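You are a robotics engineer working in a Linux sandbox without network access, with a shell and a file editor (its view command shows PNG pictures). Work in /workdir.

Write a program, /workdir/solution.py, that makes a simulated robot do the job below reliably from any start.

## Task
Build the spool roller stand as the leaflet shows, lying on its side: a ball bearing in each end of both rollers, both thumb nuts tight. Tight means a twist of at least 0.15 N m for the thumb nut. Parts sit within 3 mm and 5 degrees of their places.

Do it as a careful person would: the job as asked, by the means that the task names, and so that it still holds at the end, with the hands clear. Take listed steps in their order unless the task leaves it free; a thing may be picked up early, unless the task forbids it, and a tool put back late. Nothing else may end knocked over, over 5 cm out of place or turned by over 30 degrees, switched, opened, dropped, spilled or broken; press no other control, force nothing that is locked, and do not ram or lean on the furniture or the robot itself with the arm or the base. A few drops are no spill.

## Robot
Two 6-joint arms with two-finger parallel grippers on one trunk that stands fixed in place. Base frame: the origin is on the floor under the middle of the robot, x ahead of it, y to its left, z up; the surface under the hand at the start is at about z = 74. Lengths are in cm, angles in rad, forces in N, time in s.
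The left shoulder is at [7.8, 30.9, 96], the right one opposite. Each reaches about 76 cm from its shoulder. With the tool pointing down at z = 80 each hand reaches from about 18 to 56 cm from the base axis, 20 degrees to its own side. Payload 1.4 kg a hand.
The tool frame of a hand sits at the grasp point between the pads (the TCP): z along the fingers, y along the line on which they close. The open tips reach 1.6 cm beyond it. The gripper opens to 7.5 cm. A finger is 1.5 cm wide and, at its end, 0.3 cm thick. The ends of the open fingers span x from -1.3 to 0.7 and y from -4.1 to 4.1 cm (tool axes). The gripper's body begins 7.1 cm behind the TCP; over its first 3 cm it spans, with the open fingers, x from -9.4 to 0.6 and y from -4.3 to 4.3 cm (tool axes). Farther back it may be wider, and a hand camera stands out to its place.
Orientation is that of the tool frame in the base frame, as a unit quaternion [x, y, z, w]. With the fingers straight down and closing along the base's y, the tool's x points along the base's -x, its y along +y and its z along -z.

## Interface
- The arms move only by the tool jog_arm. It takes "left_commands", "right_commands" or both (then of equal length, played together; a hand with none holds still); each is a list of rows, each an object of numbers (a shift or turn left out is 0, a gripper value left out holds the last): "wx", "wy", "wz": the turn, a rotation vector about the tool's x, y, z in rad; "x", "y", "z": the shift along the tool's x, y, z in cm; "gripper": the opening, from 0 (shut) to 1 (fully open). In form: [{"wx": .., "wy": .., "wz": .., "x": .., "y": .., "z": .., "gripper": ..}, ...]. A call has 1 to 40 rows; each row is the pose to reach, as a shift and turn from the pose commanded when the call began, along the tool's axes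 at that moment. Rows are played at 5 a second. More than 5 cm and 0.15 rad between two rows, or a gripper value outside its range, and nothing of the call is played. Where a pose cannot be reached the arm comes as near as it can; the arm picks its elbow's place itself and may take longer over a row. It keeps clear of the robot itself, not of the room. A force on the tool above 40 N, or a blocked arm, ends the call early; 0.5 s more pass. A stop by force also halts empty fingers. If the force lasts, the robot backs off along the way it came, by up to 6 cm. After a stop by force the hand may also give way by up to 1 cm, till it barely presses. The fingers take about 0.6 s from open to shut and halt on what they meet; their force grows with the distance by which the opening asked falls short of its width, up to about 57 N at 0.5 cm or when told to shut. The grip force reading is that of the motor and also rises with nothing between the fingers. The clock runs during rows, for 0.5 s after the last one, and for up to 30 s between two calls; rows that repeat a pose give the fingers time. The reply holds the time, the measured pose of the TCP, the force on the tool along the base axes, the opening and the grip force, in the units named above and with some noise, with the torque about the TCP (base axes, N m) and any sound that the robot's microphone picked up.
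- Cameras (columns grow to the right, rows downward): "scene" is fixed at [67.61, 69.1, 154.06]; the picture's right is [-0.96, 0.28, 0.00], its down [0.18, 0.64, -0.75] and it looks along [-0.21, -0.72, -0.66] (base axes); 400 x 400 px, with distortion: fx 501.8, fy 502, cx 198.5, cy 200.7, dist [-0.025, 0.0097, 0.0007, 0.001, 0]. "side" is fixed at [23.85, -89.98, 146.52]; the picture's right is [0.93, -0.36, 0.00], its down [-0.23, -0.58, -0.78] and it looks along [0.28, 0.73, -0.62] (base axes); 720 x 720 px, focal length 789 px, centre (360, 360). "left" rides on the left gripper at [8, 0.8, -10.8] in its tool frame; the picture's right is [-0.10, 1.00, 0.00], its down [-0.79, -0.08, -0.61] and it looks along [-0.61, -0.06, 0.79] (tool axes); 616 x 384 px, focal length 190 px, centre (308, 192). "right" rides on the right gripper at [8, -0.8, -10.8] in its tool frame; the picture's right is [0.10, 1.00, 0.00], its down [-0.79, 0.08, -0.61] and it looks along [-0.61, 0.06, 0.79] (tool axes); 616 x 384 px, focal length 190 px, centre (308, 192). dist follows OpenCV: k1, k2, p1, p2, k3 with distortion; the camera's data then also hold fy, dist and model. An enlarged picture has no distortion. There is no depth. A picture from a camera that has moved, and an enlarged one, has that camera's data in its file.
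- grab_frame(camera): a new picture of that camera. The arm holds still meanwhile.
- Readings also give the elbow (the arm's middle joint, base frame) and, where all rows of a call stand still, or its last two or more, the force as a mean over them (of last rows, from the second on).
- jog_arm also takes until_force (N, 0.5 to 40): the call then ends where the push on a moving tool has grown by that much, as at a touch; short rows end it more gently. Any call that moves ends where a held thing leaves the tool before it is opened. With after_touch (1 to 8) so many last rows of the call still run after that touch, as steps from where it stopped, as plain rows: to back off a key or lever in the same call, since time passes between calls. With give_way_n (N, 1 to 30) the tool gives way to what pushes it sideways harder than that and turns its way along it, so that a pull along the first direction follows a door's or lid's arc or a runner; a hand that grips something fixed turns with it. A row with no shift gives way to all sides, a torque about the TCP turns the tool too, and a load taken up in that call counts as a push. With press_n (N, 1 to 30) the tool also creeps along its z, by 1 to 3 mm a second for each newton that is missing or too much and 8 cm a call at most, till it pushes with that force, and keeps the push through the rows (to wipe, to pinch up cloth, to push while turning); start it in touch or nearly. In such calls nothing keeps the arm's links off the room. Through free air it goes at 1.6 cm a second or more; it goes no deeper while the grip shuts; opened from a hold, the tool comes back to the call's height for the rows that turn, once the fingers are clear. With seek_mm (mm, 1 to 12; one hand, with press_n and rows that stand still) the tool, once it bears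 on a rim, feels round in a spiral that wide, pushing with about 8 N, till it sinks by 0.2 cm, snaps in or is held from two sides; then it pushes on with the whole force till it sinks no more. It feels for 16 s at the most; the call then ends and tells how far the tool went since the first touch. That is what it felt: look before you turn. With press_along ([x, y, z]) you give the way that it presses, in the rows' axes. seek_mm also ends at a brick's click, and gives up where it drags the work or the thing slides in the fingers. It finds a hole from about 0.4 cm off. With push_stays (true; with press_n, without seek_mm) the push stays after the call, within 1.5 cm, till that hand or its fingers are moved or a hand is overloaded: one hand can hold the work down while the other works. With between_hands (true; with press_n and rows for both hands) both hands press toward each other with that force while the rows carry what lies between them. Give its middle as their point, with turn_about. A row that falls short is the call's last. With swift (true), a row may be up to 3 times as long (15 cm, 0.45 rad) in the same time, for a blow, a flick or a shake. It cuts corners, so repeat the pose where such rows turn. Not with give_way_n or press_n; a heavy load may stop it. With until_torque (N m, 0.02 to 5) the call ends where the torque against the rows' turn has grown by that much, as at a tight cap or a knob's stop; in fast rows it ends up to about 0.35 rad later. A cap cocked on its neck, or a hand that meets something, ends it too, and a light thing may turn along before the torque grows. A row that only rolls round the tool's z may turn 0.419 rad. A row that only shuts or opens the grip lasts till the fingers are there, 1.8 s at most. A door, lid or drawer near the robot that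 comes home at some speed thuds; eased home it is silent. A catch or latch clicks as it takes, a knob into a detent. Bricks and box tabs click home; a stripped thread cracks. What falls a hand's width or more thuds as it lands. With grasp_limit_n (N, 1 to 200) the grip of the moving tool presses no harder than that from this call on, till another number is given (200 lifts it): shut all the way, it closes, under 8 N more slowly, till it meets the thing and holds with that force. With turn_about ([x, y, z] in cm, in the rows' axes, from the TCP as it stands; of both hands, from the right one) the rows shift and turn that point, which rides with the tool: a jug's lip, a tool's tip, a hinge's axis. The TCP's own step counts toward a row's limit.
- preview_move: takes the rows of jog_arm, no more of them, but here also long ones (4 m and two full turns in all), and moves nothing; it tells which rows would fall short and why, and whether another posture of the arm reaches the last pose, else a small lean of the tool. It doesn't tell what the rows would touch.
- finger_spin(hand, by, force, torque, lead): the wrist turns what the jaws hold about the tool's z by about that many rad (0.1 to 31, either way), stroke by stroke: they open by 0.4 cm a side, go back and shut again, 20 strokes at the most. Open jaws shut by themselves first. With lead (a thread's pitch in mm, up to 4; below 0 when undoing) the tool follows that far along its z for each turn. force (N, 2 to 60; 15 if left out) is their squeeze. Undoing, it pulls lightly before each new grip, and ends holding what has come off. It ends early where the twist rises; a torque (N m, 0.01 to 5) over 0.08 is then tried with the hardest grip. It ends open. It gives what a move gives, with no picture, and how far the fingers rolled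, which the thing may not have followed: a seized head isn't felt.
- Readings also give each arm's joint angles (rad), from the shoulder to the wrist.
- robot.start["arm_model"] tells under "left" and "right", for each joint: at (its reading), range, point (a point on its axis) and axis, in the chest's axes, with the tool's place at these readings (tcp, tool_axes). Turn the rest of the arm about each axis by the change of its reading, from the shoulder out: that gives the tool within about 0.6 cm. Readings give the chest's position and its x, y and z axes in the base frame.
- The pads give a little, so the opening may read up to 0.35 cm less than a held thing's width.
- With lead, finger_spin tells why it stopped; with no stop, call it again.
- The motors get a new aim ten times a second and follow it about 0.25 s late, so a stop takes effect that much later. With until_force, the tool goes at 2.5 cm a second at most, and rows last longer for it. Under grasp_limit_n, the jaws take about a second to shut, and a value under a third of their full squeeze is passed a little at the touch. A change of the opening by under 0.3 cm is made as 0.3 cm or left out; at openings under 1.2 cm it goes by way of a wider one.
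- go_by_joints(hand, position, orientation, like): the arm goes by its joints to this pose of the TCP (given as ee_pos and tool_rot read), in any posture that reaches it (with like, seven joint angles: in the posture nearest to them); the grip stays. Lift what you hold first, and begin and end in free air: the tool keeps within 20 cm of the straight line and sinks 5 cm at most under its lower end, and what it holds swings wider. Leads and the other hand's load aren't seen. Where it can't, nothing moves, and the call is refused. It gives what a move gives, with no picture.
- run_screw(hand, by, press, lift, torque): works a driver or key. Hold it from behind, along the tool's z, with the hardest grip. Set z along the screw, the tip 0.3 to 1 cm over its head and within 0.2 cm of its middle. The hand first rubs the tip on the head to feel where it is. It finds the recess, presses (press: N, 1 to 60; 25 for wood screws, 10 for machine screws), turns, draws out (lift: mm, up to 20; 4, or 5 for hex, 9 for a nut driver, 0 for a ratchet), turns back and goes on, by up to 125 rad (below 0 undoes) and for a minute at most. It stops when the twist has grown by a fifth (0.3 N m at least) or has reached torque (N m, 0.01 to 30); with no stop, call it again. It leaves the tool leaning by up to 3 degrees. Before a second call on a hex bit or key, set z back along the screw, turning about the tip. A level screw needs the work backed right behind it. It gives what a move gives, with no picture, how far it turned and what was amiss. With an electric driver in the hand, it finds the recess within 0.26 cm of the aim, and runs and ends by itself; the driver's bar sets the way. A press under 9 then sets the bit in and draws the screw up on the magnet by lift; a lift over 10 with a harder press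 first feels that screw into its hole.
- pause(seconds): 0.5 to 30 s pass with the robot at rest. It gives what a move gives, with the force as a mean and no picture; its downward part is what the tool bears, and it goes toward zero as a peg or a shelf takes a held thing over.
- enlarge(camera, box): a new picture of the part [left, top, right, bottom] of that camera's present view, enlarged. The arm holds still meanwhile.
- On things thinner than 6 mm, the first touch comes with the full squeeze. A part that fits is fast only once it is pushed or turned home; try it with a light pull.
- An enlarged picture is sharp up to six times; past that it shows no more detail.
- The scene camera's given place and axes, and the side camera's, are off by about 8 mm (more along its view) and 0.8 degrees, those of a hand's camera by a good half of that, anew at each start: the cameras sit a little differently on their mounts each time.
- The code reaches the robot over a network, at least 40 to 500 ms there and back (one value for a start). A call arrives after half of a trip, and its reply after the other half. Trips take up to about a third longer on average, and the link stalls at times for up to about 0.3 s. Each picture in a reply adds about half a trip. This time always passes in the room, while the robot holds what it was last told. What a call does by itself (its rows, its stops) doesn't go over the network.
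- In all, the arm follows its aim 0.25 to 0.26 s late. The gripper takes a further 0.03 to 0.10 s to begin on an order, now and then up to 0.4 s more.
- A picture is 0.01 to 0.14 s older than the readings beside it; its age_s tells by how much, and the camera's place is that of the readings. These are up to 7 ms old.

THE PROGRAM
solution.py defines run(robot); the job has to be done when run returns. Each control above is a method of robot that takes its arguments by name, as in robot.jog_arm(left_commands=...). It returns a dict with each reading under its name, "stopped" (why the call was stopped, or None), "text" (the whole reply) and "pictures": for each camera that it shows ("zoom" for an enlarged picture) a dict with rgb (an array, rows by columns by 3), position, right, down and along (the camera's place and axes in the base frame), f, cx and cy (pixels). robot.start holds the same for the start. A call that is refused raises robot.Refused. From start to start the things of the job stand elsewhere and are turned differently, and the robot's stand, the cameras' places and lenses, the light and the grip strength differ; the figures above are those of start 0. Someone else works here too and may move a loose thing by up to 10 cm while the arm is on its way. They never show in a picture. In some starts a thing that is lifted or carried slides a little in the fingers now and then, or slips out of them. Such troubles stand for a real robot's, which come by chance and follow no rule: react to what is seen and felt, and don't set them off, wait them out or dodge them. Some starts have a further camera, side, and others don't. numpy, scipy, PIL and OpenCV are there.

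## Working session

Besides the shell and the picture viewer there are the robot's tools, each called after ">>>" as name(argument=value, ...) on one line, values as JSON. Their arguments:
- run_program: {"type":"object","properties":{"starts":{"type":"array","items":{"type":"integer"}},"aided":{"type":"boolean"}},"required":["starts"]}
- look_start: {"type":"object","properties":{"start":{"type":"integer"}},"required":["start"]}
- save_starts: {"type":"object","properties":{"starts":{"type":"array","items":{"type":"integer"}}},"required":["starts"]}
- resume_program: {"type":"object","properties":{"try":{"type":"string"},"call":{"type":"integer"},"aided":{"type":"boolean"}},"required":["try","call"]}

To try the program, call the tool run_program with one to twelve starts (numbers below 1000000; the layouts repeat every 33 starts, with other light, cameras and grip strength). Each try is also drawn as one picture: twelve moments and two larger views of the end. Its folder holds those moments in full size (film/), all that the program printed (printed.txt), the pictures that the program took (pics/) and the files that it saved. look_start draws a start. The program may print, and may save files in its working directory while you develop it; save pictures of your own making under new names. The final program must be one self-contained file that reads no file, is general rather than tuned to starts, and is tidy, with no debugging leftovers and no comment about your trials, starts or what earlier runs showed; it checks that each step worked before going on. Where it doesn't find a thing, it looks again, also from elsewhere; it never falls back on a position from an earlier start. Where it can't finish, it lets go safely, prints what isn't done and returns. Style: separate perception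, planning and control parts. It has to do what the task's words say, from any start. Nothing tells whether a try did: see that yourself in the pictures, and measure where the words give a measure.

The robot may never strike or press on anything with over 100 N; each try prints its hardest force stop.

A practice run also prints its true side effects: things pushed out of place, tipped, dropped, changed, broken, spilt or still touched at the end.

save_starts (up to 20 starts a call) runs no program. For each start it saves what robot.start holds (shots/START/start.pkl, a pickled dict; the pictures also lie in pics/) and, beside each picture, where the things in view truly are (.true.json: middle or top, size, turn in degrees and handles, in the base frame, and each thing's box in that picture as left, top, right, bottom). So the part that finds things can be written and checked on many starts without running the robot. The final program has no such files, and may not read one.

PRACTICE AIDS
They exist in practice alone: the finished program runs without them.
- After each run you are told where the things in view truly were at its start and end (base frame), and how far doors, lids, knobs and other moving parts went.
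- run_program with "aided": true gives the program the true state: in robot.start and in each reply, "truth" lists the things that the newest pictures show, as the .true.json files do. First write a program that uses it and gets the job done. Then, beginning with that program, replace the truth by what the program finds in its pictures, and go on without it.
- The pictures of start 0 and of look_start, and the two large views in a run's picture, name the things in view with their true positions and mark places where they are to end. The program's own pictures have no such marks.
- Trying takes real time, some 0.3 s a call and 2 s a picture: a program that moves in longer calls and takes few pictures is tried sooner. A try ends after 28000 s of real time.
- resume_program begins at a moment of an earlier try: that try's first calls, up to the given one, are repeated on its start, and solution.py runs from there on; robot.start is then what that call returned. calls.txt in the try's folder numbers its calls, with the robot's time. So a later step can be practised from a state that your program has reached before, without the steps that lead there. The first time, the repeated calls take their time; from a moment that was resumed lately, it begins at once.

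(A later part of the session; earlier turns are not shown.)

>>> run_program(starts=[21,28,0,6], aided=true)

```text
start 21: the program ran to its end; ended at 928 s after 506 calls; force stops 0; side effects: none; picture: runs/027_start21/film.png
truly, at the start (base frame, cm): axle plate middle [60.9, 16.1, 79.0], turned -33.0 degrees; ball bearing middle [47.9, 49.1, 75.9], turned -60.0 degrees; flanged roller middle [41.0, 11.2, 77.7], turned -141.0 degrees; ball bearing middle [53.2, 40.1, 75.9], turned -60.0 degrees; ball bearing middle [50.6, 44.6, 75.9], turned -60.0 degrees; flanged roller middle [37.9, 54.4, 77.7], turned 162.0 degrees; ball bearing middle [55.8, 35.7, 75.9], turned -60.0 degrees; cross brace middle [40.9, -11.1, 79.0], turned -86.0 degrees; side plate middle [67.0, -12.7, 75.6], turned -89.0 degrees; thumb nut middle [52.8, -3.6, 74.7], turned -65.0 degrees; thumb nut middle [52.0, -27.8, 74.7], turned -97.0 degrees; brace holder middle [40.9, -11.1, 74.6], turned -86.0 degrees; peg board middle [51.9, 42.4, 75.1], turned -60.0 degrees
truly, at the end (base frame, cm): axle plate middle [47.0, -0.9, 79.0], turned -84.0 degrees; ball bearing middle [46.5, 4.2, 82.1], turned -115.0 degrees; flanged roller middle [47.6, -6.1, 78.7], turned -120.0 degrees; ball bearing middle [46.5, 4.2, 75.3], turned -102.0 degrees; ball bearing middle [47.6, -6.1, 82.1], turned -140.0 degrees; flanged roller middle [46.5, 4.2, 78.7], turned 84.0 degrees; ball bearing middle [47.6, -6.1, 75.3], turned -95.0 degrees; cross brace middle [47.0, -1.0, 78.6], turned -84.0 degrees; side plate middle [47.0, -0.9, 82.9], turned -83.0 degrees; thumb nut middle [52.8, -3.6, 74.7], turned -65.0 degrees; thumb nut middle [47.6, -6.1, 84.1], turned -96.0 degrees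; brace holder middle [40.9, -11.0, 74.6], turned -86.0 degrees; plate rest middle [67.0, -12.7, 74.6], turned -89.0 degrees
 hand can bring a thumb nut to the stand")
sol.Trouble: no hand can bring a thumb nut to the stand

start 28: the program ran to its end; ended at 2147 s after 1009 calls; force stops 0; side effects: none; picture: runs/027_start28/film.png
truly, at the start (base frame, cm): axle plate middle [50.4, -14.8, 79.0], turned -165.0 degrees; ball bearing middle [39.8, 35.9, 75.9], turned -84.0 degrees; flanged roller middle [45.0, 11.5, 77.7], turned 68.0 degrees; ball bearing middle [41.0, 25.5, 75.9], turned -84.0 degrees; ball bearing middle [40.4, 30.7, 75.9], turned -84.0 degrees; flanged roller middle [50.0, 38.8, 77.7], turned -122.0 degrees; ball bearing middle [41.5, 20.4, 75.9], turned -84.0 degrees; cross brace middle [56.2, -32.4, 79.0], turned -87.0 degrees; side plate middle [63.0, -16.0, 75.6], turned -90.0 degrees; thumb nut middle [67.8, -27.7, 74.7], turned 26.0 degrees; thumb nut middle [56.0, 14.5, 74.7], turned 10.0 degrees; peg board middle [40.7, 28.1, 75.1], turned -84.0 degrees; brace holder middle [56.2, -32.4, 74.6], turned -87.0 degrees
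truly, at the end (base frame, cm): axle plate middle [41.7, 0.0, 79.0], turned -91.0 degrees; ball bearing middle [41.7, -5.2, 75.3], turned -119.0 degrees; flanged roller middle [41.7, -5.2, 78.7], turned 38.0 degrees; ball bearing middle [41.8, 5.2, 75.3], turned -100.0 degrees; ball bearing middle [41.7, -5.2, 82.1], turned -169.0 degrees; flanged roller middle [41.8, 5.2, 78.7], turned -160.0 degrees; ball bearing middle [41.8, 5.2, 82.1], turned -40.0 degrees; cross brace middle [41.7, 0.0, 78.6], turned -90.0 degrees; side plate middle [41.7, 0.0, 82.9], turned -91.0 degrees; thumb nut middle [41.8, 5.2, 84.0], turned 176.0 degrees; thumb nut middle [41.7, -5.2, 84.0], turned 43.0 degrees; peg board middle [41.1, 28.2, 75.1], turned -83.0 degrees; brace holder middle [56.5, -32.4, 74.6], turned -87.0 degrees
d thumb nut [ 0.32 -0.09  0.2   0.05  0.05 -0.  ]
== checkpoint end call 1009 t=2146.6 cpu=115
DONE

start 0: the program ran to its end; ended at 1230 s after 557 calls; force stops 0; side effects: sr cheek is still touched; picture: runs/027_start0/film.png
truly, at the start (base frame, cm): axle plate middle [65.6, 0.0, 79.0], turned -108.0 degrees; ball bearing middle [43.6, 20.1, 75.9], turned -89.0 degrees; flanged roller middle [54.1, 12.5, 77.7], turned -86.0 degrees; ball bearing middle [43.8, 9.7, 75.9], turned -89.0 degrees; ball bearing middle [43.7, 14.9, 75.9], turned -89.0 degrees; flanged roller middle [57.4, 19.4, 77.7], turned 95.0 degrees; ball bearing middle [43.9, 4.5, 75.9], turned -89.0 degrees; cross brace middle [37.6, -35.3, 79.0], turned -110.0 degrees; side plate middle [53.7, -29.2, 75.6], turned -95.0 degrees; thumb nut middle [33.9, -12.6, 74.7], turned 112.0 degrees; thumb nut middle [60.2, -56.3, 74.7], turned -28.0 degrees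; brace holder middle [37.6, -35.3, 74.6], turned -110.0 degrees; plate rest middle [53.7, -29.2, 74.6], turned -95.0 degrees; peg board middle [43.7, 12.3, 75.1], turned -89.0 degrees
truly, at the end (base frame, cm): axle plate middle [36.1, 1.4, 79.0], turned -91.0 degrees; ball bearing middle [36.1, -3.8, 75.3], turned -121.0 degrees; flanged roller middle [36.1, -3.8, 78.7], turned -108.0 degrees; ball bearing middle [36.0, -3.8, 82.1], turned -114.0 degrees; ball bearing middle [36.1, 6.6, 75.3], turned -117.0 degrees; flanged roller middle [36.2, 6.6, 78.7], turned 59.0 degrees; ball bearing middle [36.1, 6.6, 82.1], turned -68.0 degrees; cross brace middle [36.1, 1.5, 78.6], turned -91.0 degrees; side plate middle [33.6, -12.6, 86.4], turned 177.0 degrees; thumb nut middle [33.9, -12.6, 74.7], turned 112.0 degrees; thumb nut middle [60.2, -56.3, 74.7], turned -28.0 degrees; brace holder middle [37.8, -35.4, 74.6], turned -110.0 degrees; plate rest middle [53.7, -29.2, 74.6], turned -95.0 degrees; peg board middle [44.0, 12.3, 75.1], turned -89.0 degrees
 come_down
    raise Missing("a part is not where it was")
sol.Missing: a part is not where it was

start 6: the program ran to its end; ended at 1007 s after 412 calls; force stops 0; side effects: none; picture: runs/027_start6/film.png
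truly, at the start (base frame, cm): axle plate middle [55.8, 4.4, 79.0], turned -8.0 degrees; ball bearing middle [30.0, 30.3, 75.9], turned -85.0 degrees; flanged roller middle [56.6, 16.5, 77.7], turned -83.0 degrees; ball bearing middle [30.9, 19.9, 75.9], turned -85.0 degrees; ball bearing middle [30.4, 25.1, 75.9], turned -85.0 degrees; flanged roller middle [39.1, 28.0, 77.7], turned 159.0 degrees; ball bearing middle [31.4, 14.7, 75.9], turned -85.0 degrees; cross brace middle [43.7, -37.1, 79.0], turned -58.0 degrees; side plate middle [55.3, -22.8, 75.6], turned -74.0 degrees; thumb nut middle [48.1, -7.2, 74.7], turned -32.0 degrees; thumb nut middle [30.5, 2.2, 74.7], turned 5.0 degrees; peg board middle [30.7, 22.5, 75.1], turned -85.0 degrees; brace holder middle [43.7, -37.1, 74.6], turned -58.0 degrees; plate rest middle [55.3, -22.8, 74.6], turned -74.0 degrees
truly, at the end (base frame, cm): axle plate middle [39.4, -0.6, 79.0], turned -96.0 degrees; ball bearing middle [30.0, 30.3, 75.9], turned -84.0 degrees; flanged roller middle [56.6, 16.5, 77.7], turned -83.0 degrees; ball bearing middle [40.0, 4.6, 75.3], turned -105.0 degrees; ball bearing middle [30.6, 25.1, 75.9], turned -84.0 degrees; flanged roller middle [39.1, 28.0, 77.7], turned 159.0 degrees; ball bearing middle [38.9, -5.7, 75.3], turned -54.0 degrees; cross brace middle [32.3, -8.2, 74.4], turned -3.0 degrees; side plate middle [55.3, -22.8, 75.6], turned -74.0 degrees; thumb nut middle [48.1, -7.2, 74.7], turned -32.0 degrees; thumb nut middle [30.5, 2.2, 74.7], turned 5.0 degrees; peg board middle [30.8, 22.5, 75.1], turned -84.0 degrees; brace holder middle [43.7, -37.1, 74.6], turned -58.0 degrees; plate rest middle [55.3, -22.8, 74.6], turned -74.0 degrees
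 Trouble(f"a {shape.name} is nowhere to be seen")
sol.Trouble: a cross brace is nowhere to be seen
```

```bash
cd /workdir; for s in 21 28 0 6; do echo "=== $s"; grep -E "TROUBLE|RECOVER|NEW|search|forget|found|stand at|STOPPED" runs/027_start$s/log.txt | cut -c1-170 | head -24; done; python3 dev/slips.py 27
```

```text
=== 21
   NEW [2] plate rest [67.0, -12.7, 74.6] y-89 t0
   NEW [16] leaflet [88.4, 13.7, 87.3] y-93 t0
   NEW [54] axle plate [46.3, -1.0, 79.7] y-84 t1
   NEW [94] ball bearing [46.9, -6.2, 75.3] y-96 t0
   NEW [130] ball bearing [45.8, 4.2, 76.0] y-101 t0
  TROUBLE [130] Missing the bearing does not show in the fingers < locate_load measure level_reached insert fit attempt
   NEW [151] cross brace [46.4, -1.0, 79.7] y-84 t0
   NEW [199] flanged roller [46.8, -6.1, 78.9] y-120 t0
   NEW [239] flanged roller [45.8, 4.2, 78.8] y84 t0
   NEW [302] pla filament spool [87.0, -45.0, 77.2] y130 t0
   NEW [309] side plate [68.1, -11.5, 75.6] y-125 t0
   NEW [436] cross brace [46.9, -0.8, 78.6] y-84 t0
  TROUBLE [474] Trouble no hand can bring a thumb nut to the stand < fetch start run_down attempt drive run <module>
  RECOVER [474] False
  stand at [481] [46.56  1.17 74.01] 98
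  TROUBLE [481] Trouble no hand can bring a thumb nut to the stand < fetch start run_down attempt drive run <module>
  RECOVER [481] False
  stand at [486] [46.52  1.21 74.01] 98
  TROUBLE [486] Trouble no hand can bring a thumb nut to the stand < fetch start run_down attempt drive run <module>
  RECOVER [486] True
  stand at [491] [46.57  1.28 74.01] 98
  TROUBLE [491] Trouble no hand can bring a thumb nut to the stand < fetch start run_down attempt drive run <module>
  RECOVER [491] False
  stand at [496] [46.62  1.28 74.01] 98
=== 28
   NEW [1] plate rest [63.0, -16.0, 74.6] y-90 t0
   NEW [11] leaflet [82.6, 0.4, 87.3] y-97 t0
   NEW [25] pla filament spool [87.0, -50.0, 77.2] y130 t0
   NEW [52] axle plate [39.7, -3.0, 80.0] y-90 t1
   NEW [81] ball bearing [39.7, -8.2, 75.3] y-122 t0
   NEW [105] ball bearing [39.6, 2.2, 76.0] y-119 t1
   NEW [128] cross brace [39.8, -2.8, 79.8] y-90 t0
   NEW [135] cross brace [39.7, -2.8, 78.6] y-90 t0
   NEW [165] flanged roller [39.8, -8.2, 79.1] y37 t0
   NEW [208] flanged roller [39.6, 2.0, 78.9] y165 t1
   NEW [325] axle plate [41.4, -4.1, 79.1] y-103 t1
   NEW [325] ball bearing [42.7, 1.0, 75.4] y-133 t1
   NEW [325] flanged roller [42.6, 1.0, 78.8] y149 t1
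   NEW [325] cross brace [41.4, -4.1, 78.7] y-103 t2
  TROUBLE [330] Missing the thumb nut does not show on its axle < look start run_down attempt drive run <module>
  RECOVER [330] False
  stand at [342] [39.78 -4.01 74.  ] 76
   NEW [349] ball bearing [40.2, -9.3, 75.3] y-134 t1
   NEW [360] flanged roller [40.1, -9.5, 78.7] y15 t1
   NEW [360] ball bearing [43.8, 0.2, 75.3] y-141 t1
   NEW [360] flanged roller [43.8, 0.2, 78.7] y141 t1
   NEW [371] axle plate [42.3, -5.0, 79.1] y-116 t0
   NEW [371] cross brace [42.3, -5.0, 78.7] y-116 t0
   NEW [398] ball bearing [38.5, -8.3, 75.3] y-158 t0
=== 0
   NEW [32] leaflet [83.4, -3.8, 87.3] y-88 t0
   NEW [48] axle plate [65.4, 0.1, 80.6] y-109 t1
   NEW [54] axle plate [35.6, 1.3, 79.9] y-90 t1
   NEW [85] ball bearing [35.8, -3.6, 75.3] y-120 t0
   NEW [109] ball bearing [36.1, 6.7, 76.0] y-118 t0
   NEW [132] cross brace [35.8, 1.5, 79.8] y-92 t0
   NEW [138] cross brace [35.9, 1.5, 78.6] y-91 t0
   NEW [175] flanged roller [35.8, -3.7, 79.0] y-108 t0
   NEW [219] flanged roller [36.0, 6.5, 78.7] y60 t0
  forget [320] thumb nut [ 35.4  -13.98  74.01]
  TROUBLE [320] Missing a part is not where it was < come_down reach_for pick fetch
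  RECOVER [320] False
  stand at [349] [37.76  0.01 74.  ] 90
  search [349] thumb nut [ 35.4  -13.98  74.01]
  found thumb nut [ 35.34 -14.1   74.  ]
  forget [365] thumb nut [ 35.34 -14.1   74.  ]
  TROUBLE [365] Missing a part is not where it was < come_down reach_for pick fetch
  RECOVER [365] False
  stand at [378] [37.5  -0.13 74.  ] 90
  search [378] thumb nut [ 35.34 -14.1   74.  ]
  found thumb nut [ 35.38 -14.07  74.  ]
  forget [394] thumb nut [ 35.38 -14.07  74.  ]
  TROUBLE [394] Missing a part is not where it was < come_down reach_for pick fetch
  RECOVER [394] True
=== 6
   NEW [2] leaflet [76.2, -8.1, 87.3] y-91 t0
   NEW [28] pla filament spool [77.0, -55.0, 77.2] y130 t0
  search [39] roller [45.  0. 74.]
  found roller [38.48 27.97 73.99]
   NEW [62] axle plate [39.3, -0.5, 79.9] y-96 t1
   NEW [98] ball bearing [38.6, -5.8, 76.0] y-55 t0
   NEW [130] ball bearing [40.0, 4.6, 75.3] y-105 t0
   NEW [147] cross brace [32.6, -8.2, 74.8] y-4 t90
   [147] jog_arm STOPPED: stopped in row 28 (right hand): the held thing left the tool; the commanded pose is now the measured one
  TROUBLE [147] Trouble the cross brace has left the fingers < check_load send follow arrive travel approach insert
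  RECOVER [147] False
  stand at [164] [38.07 -1.27 74.01] 83
  search [164] cross brace [38.05 -1.11 80.26]
  TROUBLE [192] Trouble a cross brace is nowhere to be seen < search restock set_out recover attempt
  RECOVER [192] False
  stand at [208] [38.05 -1.29 74.01] 83
  search [208] cross brace [38.05 -1.11 80.26]
  TROUBLE [236] Trouble a cross brace is nowhere to be seen < search restock set_out recover attempt
  RECOVER [236] True
  stand at [252] [38.04 -1.31 74.02] 83
  search [252] cross brace [38.05 -1.11 80.26]
  TROUBLE [280] Trouble a cross brace is nowhere to be seen < search restock set_out recover attempt
  RECOVER [280] False
  stand at [296] [38.01 -1.34 74.02] 83
027_start0 s1 axle plate +0s 174/209 [-2, 2, 1] [0, 0, -1]; s1 axle plate +24s 196/207 [-1, -2, 2] [0, 0, 0]; s3 bearing +0s 64/64 [1, -1, 2] [-1, 1, 0]
027_start21 s1 axle plate +21s 224/224 [0, 0, 3] [0, 0, 0]; s3 bearing +30s 17/17 [3, -2, 2] [-1, 0, 0]; s5 roller +6s 138/174 [0, 1, -2] [1, 0, 0]; s6 roller +0s 144/169 [1, 0, 2] [0, 0, 0]; s9 side plate +0s 152/188 [17, 1, 0] [3, 0, 0]; s10 thumb nut +0s 58/60 [2, 2, 2] [0, -1, 0]
027_start28 s1 axle plate +24s 180/187 [0, -1, 2] [0, -1, 0]; s3 bearing +0s 64/64 [0, 2, 0] [1, 0, 0]; s6 roller +0s 142/164 [-1, 1, 3] [1, 0, 0]; s9 side plate +0s 155/184 [4, 0, 3] [0, 0, 1]; s11 thumb nut +0s 56/56 [-2, 0, 4] [0, 0, 0]; s12 axle plate +0s 205/326 [0, 0, -4] [0, 0, 0]
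027_start6 s1 axle plate +24s 186/192 [-2, -1, 3] [0, 1, 0]; s2 bearing +0s 64/66 [-1, -1, 2] [0, 0, 0]; s4 DROP cross brace +6s
```

```bash
cd /workdir && W=150 dev/lg 27 28 10 13 | grep -v "on stand" | awk 'NR<6||NR>30' | head -60
```

```text
STEP 10 running down a thumb nut
  pick [305] thumb nut left at [54.67 14.5 73.99] tilt 20 course -25 cost 0.8
   pick miss [0.32 -0.6 0.37 -0.45 0.49 -0.19] F[-1.9, 1.6, 0.4] w4.37
   in hand [1.01 0.33 0.97 0.21 0.28 -0.33] F[2.0, 0.1, -2.4] w2.67
   offset [320] [1.67 1.42 20.72 0.06 -0.45 -0.48]
   NEW [398] ball bearing [38.5, -8.3, 75.3] y-158 t0
   NEW [398] flanged roller [38.5, -8.4, 78.7] y-1 t0
   NEW [398] ball bearing [45.1, -0.3, 75.3] y-140 t0
   NEW [398] flanged roller [45.0, -0.3, 78.7] y158 t0
   stroke [401] right 160 tilt 30 twist 0.01 counted 9.99 seen 9.99 ([84.0, 85.4], -11.0) [40.6 -4.78] 63
   stroke [413] right 160 tilt 10 twist 0.05 counted 9.94 seen 9.94 ([83.9, 85.3], -171.0) [40.09 -4.28] 51
   stroke [424] right 160 tilt 10 twist 0.04 counted 9.88 seen 9.89 ([83.9, 85.3], 30.0) [39.97 -4.17] 50
   stroke [435] right 160 tilt 10 twist 0.03 counted 9.83 seen 9.84 ([83.8, 85.2], -130.0) [40.3 -3.82] 50
   stroke [446] right 160 tilt 10 twist 0.04 counted 9.77 seen 9.79 ([83.8, 85.2], 70.0) [40.37 -3.66] 49
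   NEW [454] ball bearing [38.2, -6.9, 75.3] y-163 t0
   NEW [454] flanged roller [38.2, -6.9, 78.7] y-6 t0
   stroke [457] right 160 tilt 10 twist 0.03 counted 9.72 seen 9.74 ([83.7, 85.1], -89.0) [40.49 -3.52] 49
   NEW [463] axle plate [42.3, -2.8, 79.3] y-135 t1
   NEW [463] ball bearing [46.0, 0.9, 75.6] y-145 t1
   NEW [463] flanged roller [46.0, 0.9, 79.0] y153 t1
   NEW [463] cross brace [42.3, -2.8, 78.9] y-134 t1
   NEW [465] ball bearing [37.2, -5.3, 75.3] y-172 t0
   NEW [465] flanged roller [37.2, -5.3, 78.7] y-15 t0
   stroke [468] right 160 tilt 10 twist 0.02 counted 9.66 seen 9.68 ([83.7, 85.1], 112.0) [40.48 -3.12] 45
STEP 12 tightening a thumb nut
  TROUBLE [469] Trouble the hands cannot work on the stand together < tighten attempt drive run <module> _run_code _run_module_as_main
  RECOVER [469] False
   [475] jog_arm: right hand out of reach, approached as far as the arm can: row 3 (row 3: joint 4 at its end (1 is at the shoulder); short by 0.9 cm 
  TROUBLE [475] Trouble the right arm did not get to its place < travel look_from around tour find_stand recover
  RECOVER [475] False
   [479] jog_arm: right hand out of reach, approached as far as the arm can: row 2 (row 2: joint 4 at its end (1 is at the shoulder); short by 0.3 cm 
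   [480] jog_arm: right hand out of reach, approached as far as the arm can: row 3 (row 3: joint 4 at its end (1 is at the shoulder); short by 0.6 cm 
   [481] jog_arm: right hand out of reach, approached as far as the arm can: row 4 (row 4: joint 4 at its end (1 is at the shoulder); short by 0.3 cm 
  TROUBLE [481] Trouble the right arm did not get to its place < travel look_from around tour find_stand recover
  RECOVER [481] True
  stand at [486] [40.33 -2.23 74.] 35
  pick [486] axle plate right at [40.33 -2.23 74.] tilt 10 course 35 cost 0.0
   pick miss [-0.27 0.83 -0.39 -0.07 -0.33 0.04] F[-1.7, -0.4, 0.2] w6.76
   NEW [497] axle plate [41.9, -1.9, 80.6] y-144 t0
   NEW [497] cross brace [41.9, -1.9, 80.2] y-144 t0
   in hand [-1.27 -0.31 -3.96 0.05 0.49 0.24] F[-0.1, 0.2, -5.0] w4.89
  set down [(array([39., 0.]), 90)]
   NEW [503] axle plate [40.7, 0.1, 79.9] y-90 t0
   NEW [503] cross brace [40.7, 0.1, 79.5] y-90 t0
   NEW [504] ball bearing [40.6, -5.2, 75.3] y-119 t0
   NEW [504] flanged roller [40.6, -5.3, 78.7] y38 t0
   NEW [504] ball bearing [40.5, 5.2, 75.3] y-100 t0
   NEW [504] flanged roller [40.5, 5.2, 78.7] y-160 t0
   pick miss [-0.87 -0.82 -0.74 -0.04 0.42 -0.66] F[-0.3, -0.5, 1.6] w6.76
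   stroke [527] right 60 tilt 40 twist 0.04 counted 9.82 seen 9.85 ([83.8, 85.2], 135.0) [38.94 0.05] 90
   stroke [537] right 60 tilt 40 twist 0.04 counted 9.80 seen 9.83 ([83.8, 85.2], 76.0) [39.11 -0.01] 91
   stroke [547] right 60 tilt 40 twist 0.01 counted 9.78 seen 9.82 ([83.8, 85.2], 17.0) [39.23 -0.02] 91
   stroke [557] right 60 tilt 40 twist -0.02 counted 9.76 seen 9.80 ([83.8, 85.2], -42.0) [39.42 -0.06] 91
   stroke [567] right 60 tilt 40 twist -0.04 counted 9.74 seen 9.78 ([83.7, 85.1], -101.0) [39.54 -0.1] 91
   stroke [577] right 60 tilt 40 twist -0.00 counted 9.72 seen 9.77 ([83.7, 85.1], -160.0) [39.65 -0.11] 91
   stroke [587] right 60 tilt 40 twist -0.01 counted 9.70 seen 9.74 ([83.7, 85.1], 141.0) [39.66 -0.04] 91
   stroke [597] right 60 tilt 40 twist -0.05 counted 9.67 seen 9.72 ([83.7, 85.1], 82.0) [39.74 -0.04] 91
   stroke [607] right 60 tilt 40 twist -0.01 counted 9.65 seen 9.71 ([83.7, 85.1], 23.0) [39.77 -0.04] 91
   stroke [617] right 60 tilt 40 twist -0.06 counted 9.63 seen 9.69 ([83.6, 85.0], -37.0) [39.8 -0.03] 91
   stroke [627] right 60 tilt 40 twist -0.00 counted 9.61 seen 9.67 ([83.6, 85.0], -96.0) [39.79 -0.05] 91
```

```bash
cd /workdir && for s in 21 28 0 6; do ls -l --time-style=+%H:%M:%S runs/027_start$s/ck_*.pkl runs/027_start$s/film.png | awk '{printf "%s ", $6} END {print ""}'; grep "== checkpoint" runs/027_start$s/log.txt | awk '{printf "%s/%s/%s ", $5,$6,$7} END {print ""}' | sed 's/t=//g; s/cpu=//g'; done; ls -l --time-style=+%H:%M:%S dev/sol.py; ls runs/027_start28; du -sh runs/027_start28; df -h /workdir | tail -1
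```

```text
21:22:31 21:24:02 21:24:49 21:25:52 21:26:58 21:27:59 21:28:56 21:30:43 21:31:49 21:32:45 21:33:57 21:41:53 00:00:00 
0/0.0/1 37/86.8/14 59/137.9/16 98/197.3/19 135/255.8/22 174/317.5/25 206/368.1/29 246/438.1/35 274/485.0/39 300/531.1/42 330/589.0/47 474/886.7/62 
21:22:30 21:24:08 21:24:48 21:25:42 21:26:41 21:27:33 21:29:06 21:30:33 21:31:47 21:33:02 21:34:14 21:38:15 21:43:16 22:16:02 22:37:13 00:00:00 
0/0.0/1 36/92.1/18 57/140.6/19 85/200.3/22 112/253.1/24 142/313.8/26 185/400.6/32 215/460.7/36 241/511.9/40 275/569.5/45 305/635.6/49 375/800.9/58 469/1014.6/70 802/1703.6/106 1009/2146.6/115 
21:22:31 21:24:08 21:24:53 21:25:49 21:26:42 21:27:35 21:29:15 21:30:40 21:32:02 21:32:55 21:34:07 00:00:00 
0/0.0/1 38/94.2/17 59/142.3/19 89/200.1/23 116/248.2/26 146/304.2/28 193/394.1/34 226/451.6/38 261/507.0/44 287/550.2/47 317/613.5/51 
21:22:31 21:24:10 21:25:08 21:26:23 21:27:19 00:00:00 
0/0.0/1 39/89.3/20 67/161.4/23 105/229.2/26 134/286.8/29 
-rw-r--r-- 1 agent agent 119537 21:20:48 dev/sol.py
calls.txt
ck_00.pkl
ck_01.pkl
ck_02.pkl
ck_03.pkl
ck_04.pkl
ck_05.pkl
ck_06.pkl
ck_07.pkl
ck_08.pkl
ck_09.pkl
ck_10.pkl
ck_11.pkl
ck_12.pkl
ck_13.pkl
ck_end.pkl
f
film
film.png
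log.txt
pics
printed.txt
solution.py
443M	runs/027_start28
/dev/vda        252G  7.1G   75G   9% /
```

```bash
cd /workdir && W=150 dev/lg 27 28 12 13 | grep -E "stroke|STEP|TROUBLE|pick" | tail -42 | cut -c1-130; W=150 dev/lg 27 28 10 11 | grep -v NEW | head -32
```

```text
   stroke [597] right 60 tilt 40 twist -0.05 counted 9.67 seen 9.72 ([83.7, 85.1], 82.0) [39.74 -0.04] 91
   stroke [607] right 60 tilt 40 twist -0.01 counted 9.65 seen 9.71 ([83.7, 85.1], 23.0) [39.77 -0.04] 91
   stroke [617] right 60 tilt 40 twist -0.06 counted 9.63 seen 9.69 ([83.6, 85.0], -37.0) [39.8 -0.03] 91
   stroke [627] right 60 tilt 40 twist -0.00 counted 9.61 seen 9.67 ([83.6, 85.0], -96.0) [39.79 -0.05] 91
   stroke [637] right 60 tilt 40 twist -0.05 counted 9.59 seen 9.65 ([83.6, 85.0], -155.0) [39.8 -0.01] 91
   stroke [647] right 60 tilt 40 twist -0.03 counted 9.57 seen 9.63 ([83.6, 85.0], 145.0) [39.85 -0.] 91
   stroke [657] right 60 tilt 40 twist -0.07 counted 9.55 seen 9.61 ([83.6, 85.0], 86.0) [39.89 -0.01] 91
   stroke [667] right 60 tilt 40 twist -0.02 counted 9.53 seen 9.59 ([83.5, 84.9], 27.0) [39.91 -0.] 91
   stroke [677] right 60 tilt 40 twist -0.04 counted 9.51 seen 9.57 ([83.5, 84.9], -32.0) [39.93 -0.02] 91
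   stroke [687] right 60 tilt 40 twist -0.02 counted 9.49 seen 9.55 ([83.5, 84.9], -92.0) [39.96 -0.03] 91
   stroke [697] right 60 tilt 40 twist -0.03 counted 9.47 seen 9.53 ([83.5, 84.9], -151.0) [39.92 -0.03] 91
   stroke [707] right 60 tilt 40 twist -0.03 counted 9.45 seen 9.51 ([83.5, 84.9], 149.0) [39.93 -0.02] 91
   stroke [717] right 60 tilt 40 twist -0.04 counted 9.42 seen 9.49 ([83.4, 84.8], 90.0) [39.98 0.01] 91
   stroke [727] right 60 tilt 40 twist -0.07 counted 9.40 seen 9.47 ([83.4, 84.8], 31.0) [39.97 -0.] 91
   stroke [737] right 60 tilt 40 twist -0.04 counted 9.38 seen 9.45 ([83.4, 84.8], -29.0) [39.96 -0.] 91
   stroke [747] right 60 tilt 40 twist -0.02 counted 9.36 seen 9.43 ([83.4, 84.8], -88.0) [39.96 -0.] 91
   stroke [757] right 60 tilt 40 twist -0.10 counted 9.34 seen 9.41 ([83.3, 84.7], -148.0) [39.97 -0.02] 91
   stroke [767] right 60 tilt 40 twist 0.00 counted 9.32 seen 9.39 ([83.3, 84.7], 153.0) [40. -0.02] 91
   stroke [777] right 60 tilt 40 twist -0.05 counted 9.30 seen 9.37 ([83.3, 84.7], 94.0) [39.97 -0.03] 91
   stroke [787] right 60 tilt 40 twist 0.37 counted 9.28 seen 9.35 ([83.3, 84.7], 45.0) [40.01 0.02] 91
   stroke [797] right 60 tilt 40 twist 0.48 counted 9.26 seen 9.33 ([83.3, 84.8], 44.0) [39.98 0.06] 91
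STEP 13 tightening a thumb nut
   pick miss [0.6 0.72 0.55 0.28 0.07 -0.3] F[0.6, 0.1, 1.8] w6.76
   stroke [821] left 60 tilt 30 twist 0.08 counted 9.64 seen 9.67 ([83.6, 85.0], 108.0) [39.74 0.03] 91
   stroke [831] left 60 tilt 30 twist 0.07 counted 9.62 seen 9.66 ([83.6, 85.0], 50.0) [39.78 0.06] 90
   stroke [841] left 60 tilt 30 twist 0.07 counted 9.60 seen 9.65 ([83.6, 85.0], -8.0) [39.82 0.02] 89
   stroke [851] left 60 tilt 30 twist 0.12 counted 9.58 seen 9.63 ([83.6, 85.0], -67.0) [39.88 0.05] 89
   stroke [861] left 60 tilt 30 twist 0.09 counted 9.56 seen 9.62 ([83.6, 85.0], -126.0) [39.93 0.1] 89
   stroke [871] left 60 tilt 30 twist 0.05 counted 9.54 seen 9.59 ([83.5, 84.9], 175.0) [39.98 0.1] 89
   stroke [881] left 60 tilt 30 twist 0.09 counted 9.52 seen 9.58 ([83.5, 84.9], 116.0) [40.01 0.08] 89
   stroke [891] left 60 tilt 30 twist 0.10 counted 9.49 seen 9.56 ([83.5, 84.9], 57.0) [40.02 0.05] 89
   stroke [901] left 60 tilt 30 twist 0.10 counted 9.47 seen 9.54 ([83.5, 84.9], -2.0) [40.05 0.04] 89
   stroke [911] left 60 tilt 30 twist 0.13 counted 9.45 seen 9.52 ([83.5, 84.9], -61.0) [40.09 0.01] 89
   stroke [921] left 60 tilt 30 twist 0.07 counted 9.43 seen 9.49 ([83.4, 84.8], -119.0) [40.11 0.05] 89
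   stroke [931] left 60 tilt 30 twist 0.14 counted 9.41 seen 9.47 ([83.4, 84.8], -177.0) [40.11 0.1] 89
   stroke [941] left 60 tilt 30 twist 0.10 counted 9.39 seen 9.45 ([83.4, 84.8], 125.0) [40.14 0.07] 89
   stroke [951] left 60 tilt 30 twist 0.12 counted 9.37 seen 9.43 ([83.4, 84.8], 67.0) [40.12 0.07] 89
   stroke [961] left 60 tilt 30 twist 0.12 counted 9.35 seen 9.40 ([83.4, 84.8], 8.0) [40.15 0.05] 89
   stroke [971] left 60 tilt 30 twist 0.12 counted 9.33 seen 9.38 ([83.3, 84.7], -50.0) [40.22 0.1] 89
   stroke [981] left 60 tilt 30 twist 0.08 counted 9.31 seen 9.36 ([83.3, 84.7], -108.0) [40.21 0.07] 89
   stroke [991] left 60 tilt 30 twist 0.27 counted 9.29 seen 9.34 ([83.3, 84.7], -166.0) [40.22 0.04] 89
   stroke [1001] left 60 tilt 30 twist 0.74 counted 9.27 seen 9.32 ([83.3, 84.7], 176.0) [40.22 0.02] 89
STEP 10 running down a thumb nut
  pick [305] thumb nut left at [54.67 14.5 73.99] tilt 20 course -25 cost 0.8
   pick miss [0.32 -0.6 0.37 -0.45 0.49 -0.19] F[-1.9, 1.6, 0.4] w4.37
   in hand [1.01 0.33 0.97 0.21 0.28 -0.33] F[2.0, 0.1, -2.4] w2.67
   offset [320] [1.67 1.42 20.72 0.06 -0.45 -0.48]
   offset [323] [0.07 -0.69 12.2 -0.11 -0.16 0.12]
   stroke [328] left 120 tilt 20 twist -0.02 counted 10.01 seen 10.01 ([84.0, 85.4], -74.0) [38.22 -3.18] 91
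  TROUBLE [330] Missing the thumb nut does not show on its axle < look start run_down attempt drive run <module>
  RECOVER [330] False
   on stand thumb nut [-0.33 0.16 0.91 -0.07 0.49 -0.]
  stand at [342] [39.78 -4.01 74.] 76
   stroke [352] right 160 tilt -0 twist 0.05 counted 9.95 seen 9.95 ([83.9, 85.3], 126.0) [39.81 -4.09] 76
   on stand thumb nut [-0.05 0.08 0.37 0.25 -0.03 -0.]
   stroke [363] right 160 tilt 0 twist 0.06 counted 9.90 seen 9.91 ([83.9, 85.3], -34.0) [39.84 -4.18] 74
   on stand thumb nut [0.1 0.09 0.41 0.37 -0.33 -0.]
   stroke [374] right 160 tilt -0 twist 0.04 counted 9.84 seen 9.87 ([83.8, 85.2], 167.0) [40.19 -4.56] 69
   on stand thumb nut [0.14 0.02 0.26 0.29 0.18 -0.]
STEP 11 running down a thumb nut
  pick [375] thumb nut right at [66.34 -27.94 74.] tilt 30 course -4 cost 1.9
   pick miss [-0.26 -0.36 -1.43 0.37 -0.04 0.33] F[-3.8, -0.8, 0.1] w4.37
   in hand [-2.09 0.59 2.79 0.01 0.06 0.48] F[6.8, -0.5, -1.6] w2.69
   offset [390] [-4.19 0.51 22.23 0.47 0.28 0.48]
   offset [393] [0.39 1.48 16. 0.36 0.17 -0.14]
   offset [396] [1.01 -0.1 8.04 0.16 -0.06 0.27]
   stroke [401] right 160 tilt 30 twist 0.01 counted 9.99 seen 9.99 ([84.0, 85.4], -11.0) [40.6 -4.78] 63
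   on stand thumb nut [0.24 0.33 0.17 -0.18 0.01 -0.]
   stroke [413] right 160 tilt 10 twist 0.05 counted 9.94 seen 9.94 ([83.9, 85.3], -171.0) [40.09 -4.28] 51
   on stand thumb nut [0.09 0.26 0.22 0.06 -0.05 0.]
   stroke [424] right 160 tilt 10 twist 0.04 counted 9.88 seen 9.89 ([83.9, 85.3], 30.0) [39.97 -4.17] 50
   on stand thumb nut [0.25 0.21 0.04 0.16 0.08 0.]
   stroke [435] right 160 tilt 10 twist 0.03 counted 9.83 seen 9.84 ([83.8, 85.2], -130.0) [40.3 -3.82] 50
   on stand thumb nut [0.02 0.26 0.19 0.1 -0.1 0.]
```

```bash
cd /workdir && W=175 dev/lg 27 0 9 10 f | head -50; tail -12 runs/027_start0/log.txt | cut -c1-150; ls runs/027_start0/f | head -30
```

```text
STEP 9 fitting a side plate
  pick [287] side plate right at [55.38 -30.55 75.2] tilt 10 course 86 cost 0.0
   fit 206 [290] side plate 216/216 at [55.31 -30.57 75.42] d [-0.03 0.07 0.22] [0.01 0.23 0.08] sd [0.28 0.28 0.21]
   fit 207 [292] side plate 216/216 at [55.32 -30.6 75.12] d [-0.05 0.05 -0.08] [-0.05 -0.24 0.02] sd [0.27 0.26 0.16]
   fit 208 [295] side plate 212/216 at [55.28 -30.63 75.15] d [-0.04 0.06 -0.05] [0.01 -0.15 -0.04] sd [0.16 0.13 0.12]
   pick miss [0. -0.98 -1.57 0.45 0.53 0.28] F[-0.1, 0.3, 1.8] w6.79
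   fit 209 [299] side plate 167/183 at [55.24 -30.71 77.51] d [-0.05 0.01 0.07] [-0.18 -0.32 -0.11] sd [0.3 0.04 0.3]
   in hand [-0.1 0.05 -0.86 -0.18 -0.85 0.24] F[0.6, 0.9, -1.6] w4.88
   fit 210 [302] side plate 150/183 at [29.47 -0.12 86.15] d [-0. -0. 0.01] [-0.21 0.11 0.01] sd [0.3 0.04 0.3]
   fit 211 [302] axle plate 1019/1132 at [37.41 0.11 73.95] d [0.34 0.1 -0.04] [0.52 -0.36 0.49] sd [0.38 0.35 0.2]
   offset [302] [-1.81 80.28 36.23 -0.55 0.38 -0.52]
   fit 212 [305] side plate 163/183 at [37.53 -0.03 85.64] d [0.01 0. -0.02] [0.1 -0.12 -0.04] sd [0.3 0.04 0.3]
   fit 213 [305] axle plate 67/ 67 at [37.58 -0.07 74.1] d [0.01 0.02 0.1] [-0.02 -0.02 0.] sd [0.21 0.2 0.15]
   offset [305] [0.17 0.54 30.6 0.39 -0.03 0.03]
   fit 214 [308] side plate 156/183 at [37.56 -0.03 84.63] d [0. -0. 0.] [0.03 0.01 -0.01] sd [0.3 0.04 0.3]
   fit 215 [308] axle plate 62/ 62 at [37.53 -0.06 74.01] d [0.02 0.06 0.02] [0.04 0.01 0.07] sd [0.11 0.11 0.11]
   offset [308] [0.07 -0.22 21.27 0.16 -0.28 -0.23]
   lowered 0.90 [-1.28 -0.67 8.23 0.26 -0.21 -0.38] F[-0.9, -0.9, 0.3] w4.88
   lowered -0.10 [-0.53 -0.64 -0.94 0.19 -0.14 -0.38] F[0.7, -0.2, 3.5] w4.88
   fit 216 [312] side plate 111/113 at [37.65 -0.11 82.41] d [-0. -0.01 0.01] [0.26 0.07 -0.04] sd [0.3 0.04 0.3]
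   fit 217 [312] axle plate 187/220 at [37.58 -0.12 73.91] d [-0.05 -0. -0.09] [0.26 -0.25 -0.38] sd [0.25 0.25 0.19]
   offset [312] [0.16 -0.33 -0.08 0.2 0.13 -0.05]
   fit 218 [317] axle plate 419/454 at [37.7 -0.13 74.12] d [-0. -0.1 0.12] [-0.16 -0.42 -0.04] sd [0.27 0.27 0.17]
   on stand side plate [0.54 0.09 -0.25 -0.74 0.38 0.01]
STEP 10 running down a thumb nut
  pick [317] thumb nut right at [35.4 -13.98 74.01] tilt -0 course -37 cost 0.0
   fit 219 [319] thumb nut 12/ 86 at [34.98 -13.65 74.01] d [0.46 0.25 0.01] [0.29 -0.28 0.26] sd [0.22 0.27 0.28]
   fit 220 [320] thumb nut 10/ 86 at [34.51 -13.09 74.] d [1.17 0.46 -0.01] [0.12 -0.35 0.14] sd [0.57 0.6 0.3]
  forget [320] thumb nut [35.4 -13.98 74.01]
  TROUBLE [320] Missing a part is not where it was < come_down reach_for pick fetch
  RECOVER [320] False
   fit 221 [326] axle plate 23/333 at [37.65 -0.56 73.96] d [-0.3 -0.08 -0.04] [0.13 0.18 -0.64] sd [0.41 0.41 0.18]
   fit 222 [328] axle plate 16/331 at [37.64 -0.32 73.98] d [-0.06 -0.07 -0.02] [-0.07 0.03 0.78] sd [1.08 1.08 0.18]
   fit 223 [330] axle plate 24/335 at [37.66 -0.23 73.91] d [0.02 -0.1 -0.08] [0.04 0.18 1.41] sd [1.08 1.08 0.18]
   fit 224 [331] axle plate 17/367 at [46.61 9.42 73.97] d [-2.25 0.17 -0.03] [0.04 0.06 2.55] sd [1.05 1.04 0.24]
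   fit 225 [331] axle plate 23/367 at [46.5 9.42 74.] d [2.16 -0.25 0.] [0.01 -0.04 1.07] sd [1.05 1.04 0.24]
   fit 226 [334] axle plate 74/127 at [37.52 0.06 74.11] d [0.32 0.04 0.11] [0.08 -0.36 -0.24] sd [1.07 1.1 0.19]
   fit 227 [337] axle plate 36/430 at [72.01 -18.35 74.33] d [0.87 -1.69 0.33] [-0.41 0.02 -0.14] sd [1.07 1.05 0.31]
   fit 228 [337] axle plate 47/435 at [72.08 -18.47 74.31] d [-0.74 1.73 0.31] [0.38 -0.01 -0.73] sd [1.07 1.05 0.31]
   fit 229 [338] axle plate 62/223 at [49.08 -40.73 73.97] d [-1.7 0.67 -0.03] [0.05 0.02 -5.2] sd [1.04 1.04 0.19]
   fit 230 [338] axle plate 63/223 at [49.08 -40.73 73.97] d [1.7 -0.67 -0.03] [-0.05 -0.02 -5.2] sd [1.04 1.04 0.19]
   fit 231 [341] axle plate 187/356 at [37.54 -0.02 74.14] d [0.23 0.02 0.14] [0.07 -0.16 -0.24] sd [1.07 1.09 0.19]
   fit 232 [342] axle plate 17/232 at [49.35 -25.36 74.01] d [0.37 0.08 0.01] [0. -0.03 0.14] sd [1.04 1.03 0.18]
   fit 233 [342] axle plate 20/234 at [49.43 -25.56 74.01] d [-0.41 0.13 0.01] [0.02 0.03 2.07] sd [1.04 1.03 0.18]
   fit 234 [345] axle plate 37/230 at [38.25 0.64 74.02] d [0.9 -0.69 0.02] [-0.06 -0.07 -0.59] sd [1.08 1.08 0.18]
   fit 235 [346] axle plate 37/208 at [37.64 -6.2 74.01] d [0.32 -0.09 0.01] [-0.02 -0.05 -5.43] sd [1.04 1.04 0.16]
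   fit 236 [346] axle plate 36/208 at [37.64 -6.2 74.01] d [-0.32 0.08 0.01] [0.02 0.05 -5.44] sd [1.04 1.04 0.16]
   fit 237 [349] axle plate 318/504 at [37.56 0.06 73.93] d [0.31 0. -0.06] [0.43 -0.15 -0.07] sd [1.08 1.09 0.21]
  stand at [349] [37.76 0.01 74.] 90
  search [349] thumb nut [35.4 -13.98 74.01]
  File "/workdir/dev/sol.py", line 2068, in pick
    cell.reach_for(hand, thing, hold, max(thing.shape.height + 3.2 - hold.tool[2, 3], 2.5))
    ~~~~~~~~~~~~~~^^^^^^^^^^^^^^^^^^^^^^^^^^^^^^^^^^^^^^^^^^^^^^^^^^^^^^^^^^^^^^^^^^^^^^^^^
  File "/workdir/dev/h.py", line 123, in g
    r=f(self,*a,**k)
  File "/workdir/dev/sol.py", line 1841, in reach_for
    self.come_down(hand, shifted(thing.pose @ hold.tool, UP * rise), hold.opening)
    ~~~~~~~~~~~~~~^^^^^^^^^^^^^^^^^^^^^^^^^^^^^^^^^^^^^^^^^^^^^^^^^^^^^^^^^^^^^^^^
  File "/workdir/dev/sol.py", line 1836, in come_down
    raise Missing("a part is not where it was")
sol.Missing: a part is not where it was

015.pkl
016.pkl
017.pkl
018.pkl
019.pkl
025.pkl
034.pkl
036.pkl
041.pkl
042.pkl
051.pkl
054.pkl
065.pkl
066.pkl
067.pkl
071.pkl
076.pkl
077.pkl
078.pkl
085.pkl
219.pkl
220.pkl
220_thumb.jpg
220_trouble.jpg
221.pkl
221_axle.jpg
222.pkl
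222_axle.jpg
223.pkl
223_axle.jpg
```

View /workdir/runs/027_start0/film.png

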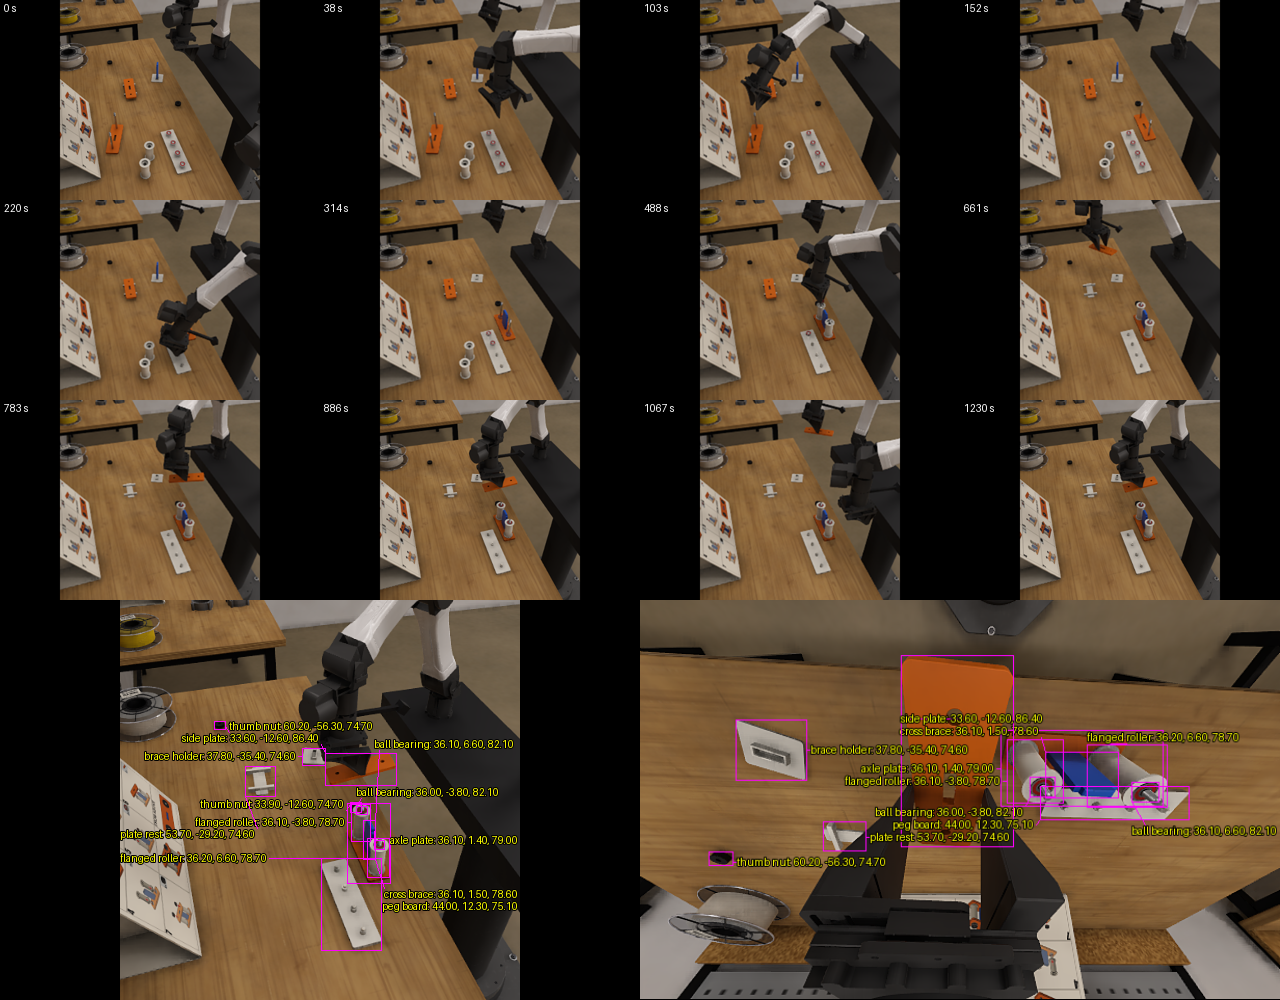

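```bash
cd /workdir && sed -n '470,482p' runs/027_start28/calls.txt | cut -c1-250; grep -E "\[(475|479|480|481)\] jog" runs/027_start28/log.txt | cut -c1-420; W=170 dev/lg 27 21 9 11 | grep -v NEW | head -42 | cut -c1-140; ls runs/027_start6/f | grep trouble | head -2
```

```text
470 1016.0 s grab_frame
471 1017.4 s jog_arm
472 1018.7 s jog_arm
473 1025.6 s jog_arm
474 1029.3 s jog_arm
475 1030.8 s jog_arm
476 1031.2 s grab_frame
477 1032.6 s jog_arm
478 1033.8 s jog_arm
479 1035.1 s jog_arm
480 1036.8 s jog_arm
481 1038.5 s jog_arm
482 1038.9 s grab_frame
   [475] jog_arm: right hand out of reach, approached as far as the arm can: row 3 (row 3: joint 4 at its end (1 is at the shoulder); short by 0.9 cm and 0.035 rad)
   [479] jog_arm: right hand out of reach, approached as far as the arm can: row 2 (row 2: joint 4 at its end (1 is at the shoulder); short by 0.3 cm and 0.017 rad)
   [480] jog_arm: right hand out of reach, approached as far as the arm can: row 3 (row 3: joint 4 at its end (1 is at the shoulder); short by 0.6 cm and 0.052 rad)
   [481] jog_arm: right hand out of reach, approached as far as the arm can: row 4 (row 4: joint 4 at its end (1 is at the shoulder); short by 0.3 cm and 0.017 rad)
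STEP 9 fitting a side plate
  pick [300] side plate right at [67.14 -9.92 75.18] tilt 40 course 64 cost 7.9
   pick miss [-2.44 0.57 -3.64 -0.33 0.16 -0.17] F[0.0, 0.3, 2.1] w7.45
   in hand [15.14 -8.07 -4.12 -3.19 0.92 -29.5] F[-1.3, 0.5, -1.6] w4.91
   offset [315] [-2.18 -64.56 32.24 1.21 0.53 -0.72]
   offset [318] [0.47 -1.91 35.55 -0.71 -0.21 0.12]
   offset [321] [0.04 -0.22 20.95 0.11 0.29 -0.05]
   lowered 0.90 [0.5 0.66 8.81 0.04 0.16 -0.16] F[-0.8, 0.0, 0.8] w4.91
   lowered -0.10 [0.31 0.54 -0.43 -0.03 0.23 -0.18] F[0.0, -0.6, 2.5] w4.91
   offset [325] [0.78 0.03 -0.71 0.74 0.68 -0.4]
   on stand side plate [0.47 0.32 -0.29 -0.21 0.24 -0.17]
STEP 10 running down a thumb nut
  pick [330] thumb nut right at [52.66 -25.78 74.] tilt 10 course 4 cost 0.2
   pick miss [0.14 0.66 0.77 0.36 -0.29 0.01] F[-1.1, 0.0, 1.0] w4.42
   in hand [1.71 1.63 2.88 0.48 -0.71 0.08] F[0.7, 0.3, -1.2] w2.64
   offset [344] [0.74 -2.34 20.99 -0.23 -0.04 -0.74]
   offset [347] [-0.09 1.04 12.78 0.09 0.3 0.07]
   stroke [352] right 160 tilt 11 twist 0.04 counted 9.99 seen 9.99 ([84.0, 85.4], -149.0) [46.12 1.15] 99
   on stand thumb nut [-0.45 -0.35 -0.51 0.46 -0.59 0.]
   stroke [363] right 160 tilt 10 twist 0.04 counted 9.94 seen 9.92 ([83.9, 85.3], 53.0) [46.14 1.2] 99
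   on stand thumb nut [-0.39 -0.43 -0.42 0.49 -0.57 0.]
   stroke [374] right 160 tilt 10 twist 0.06 counted 9.88 seen 9.86 ([83.9, 85.3], -106.0) [46.18 1.17] 98
   on stand thumb nut [-0.44 -0.12 -0.13 0.48 -0.52 0.]
   stroke [385] right 160 tilt 10 twist 0.04 counted 9.83 seen 9.80 ([83.8, 85.2], 94.0) [46.24 1.21] 99
   on stand thumb nut [-0.42 -0.19 -0.21 0.35 -0.65 0.]
   stroke [396] right 160 tilt 10 twist 0.03 counted 9.77 seen 9.73 ([83.8, 85.2], -65.0) [46.28 1.18] 98
   on stand thumb nut [-0.36 -0.15 0.06 0.41 -0.72 0.]
   stroke [407] right 160 tilt 10 twist 0.04 counted 9.72 seen 9.68 ([83.7, 85.1], 136.0) [46.32 1.16] 98
   on stand thumb nut [-0.44 -0.22 -0.12 0.49 -0.59 -0.]
   stroke [418] right 160 tilt 10 twist 0.01 counted 9.66 seen 9.62 ([83.7, 85.1], -23.0) [46.35 1.22] 98
   on stand thumb nut [-0.22 -0.33 -0.05 0.5 -0.7 0.]
   stroke [429] right 160 tilt 10 twist 0.04 counted 9.61 seen 9.56 ([83.6, 85.0], 177.0) [46.46 1.22] 99
   on stand thumb nut [-0.29 -0.21 -0.03 0.53 -0.52 0.]
   stroke [440] right 160 tilt 10 twist 0.02 counted 9.55 seen 9.51 ([83.5, 84.9], 18.0) [46.45 1.24] 99
   on stand thumb nut [-0.18 -0.51 -0.13 0.56 -0.58 0.]
   stroke [451] right 160 tilt 10 twist 0.04 counted 9.49 seen 9.45 ([83.5, 84.9], -142.0) [46.54 1.21] 99
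   on stand thumb nut [-0.25 -0.33 0.14 0.62 -0.66 -0.]
   stroke [462] right 160 tilt 10 twist 0.04 counted 9.44 seen 9.40 ([83.4, 84.8], 58.0) [46.56 1.1] 99
   on stand thumb nut [-0.06 -0.57 0.09 0.28 -0.8 -0.]
   stroke [473] right 155 tilt 10 twist 0.04 counted 9.39 seen 9.35 ([83.4, 84.8], -96.0) [46.61 1.] 98
   on stand thumb nut [-0.18 -0.16 0.19 0.31 -0.57 -0.]
STEP 11 running down a thumb nut
133_trouble.jpg
165_trouble.jpg
```

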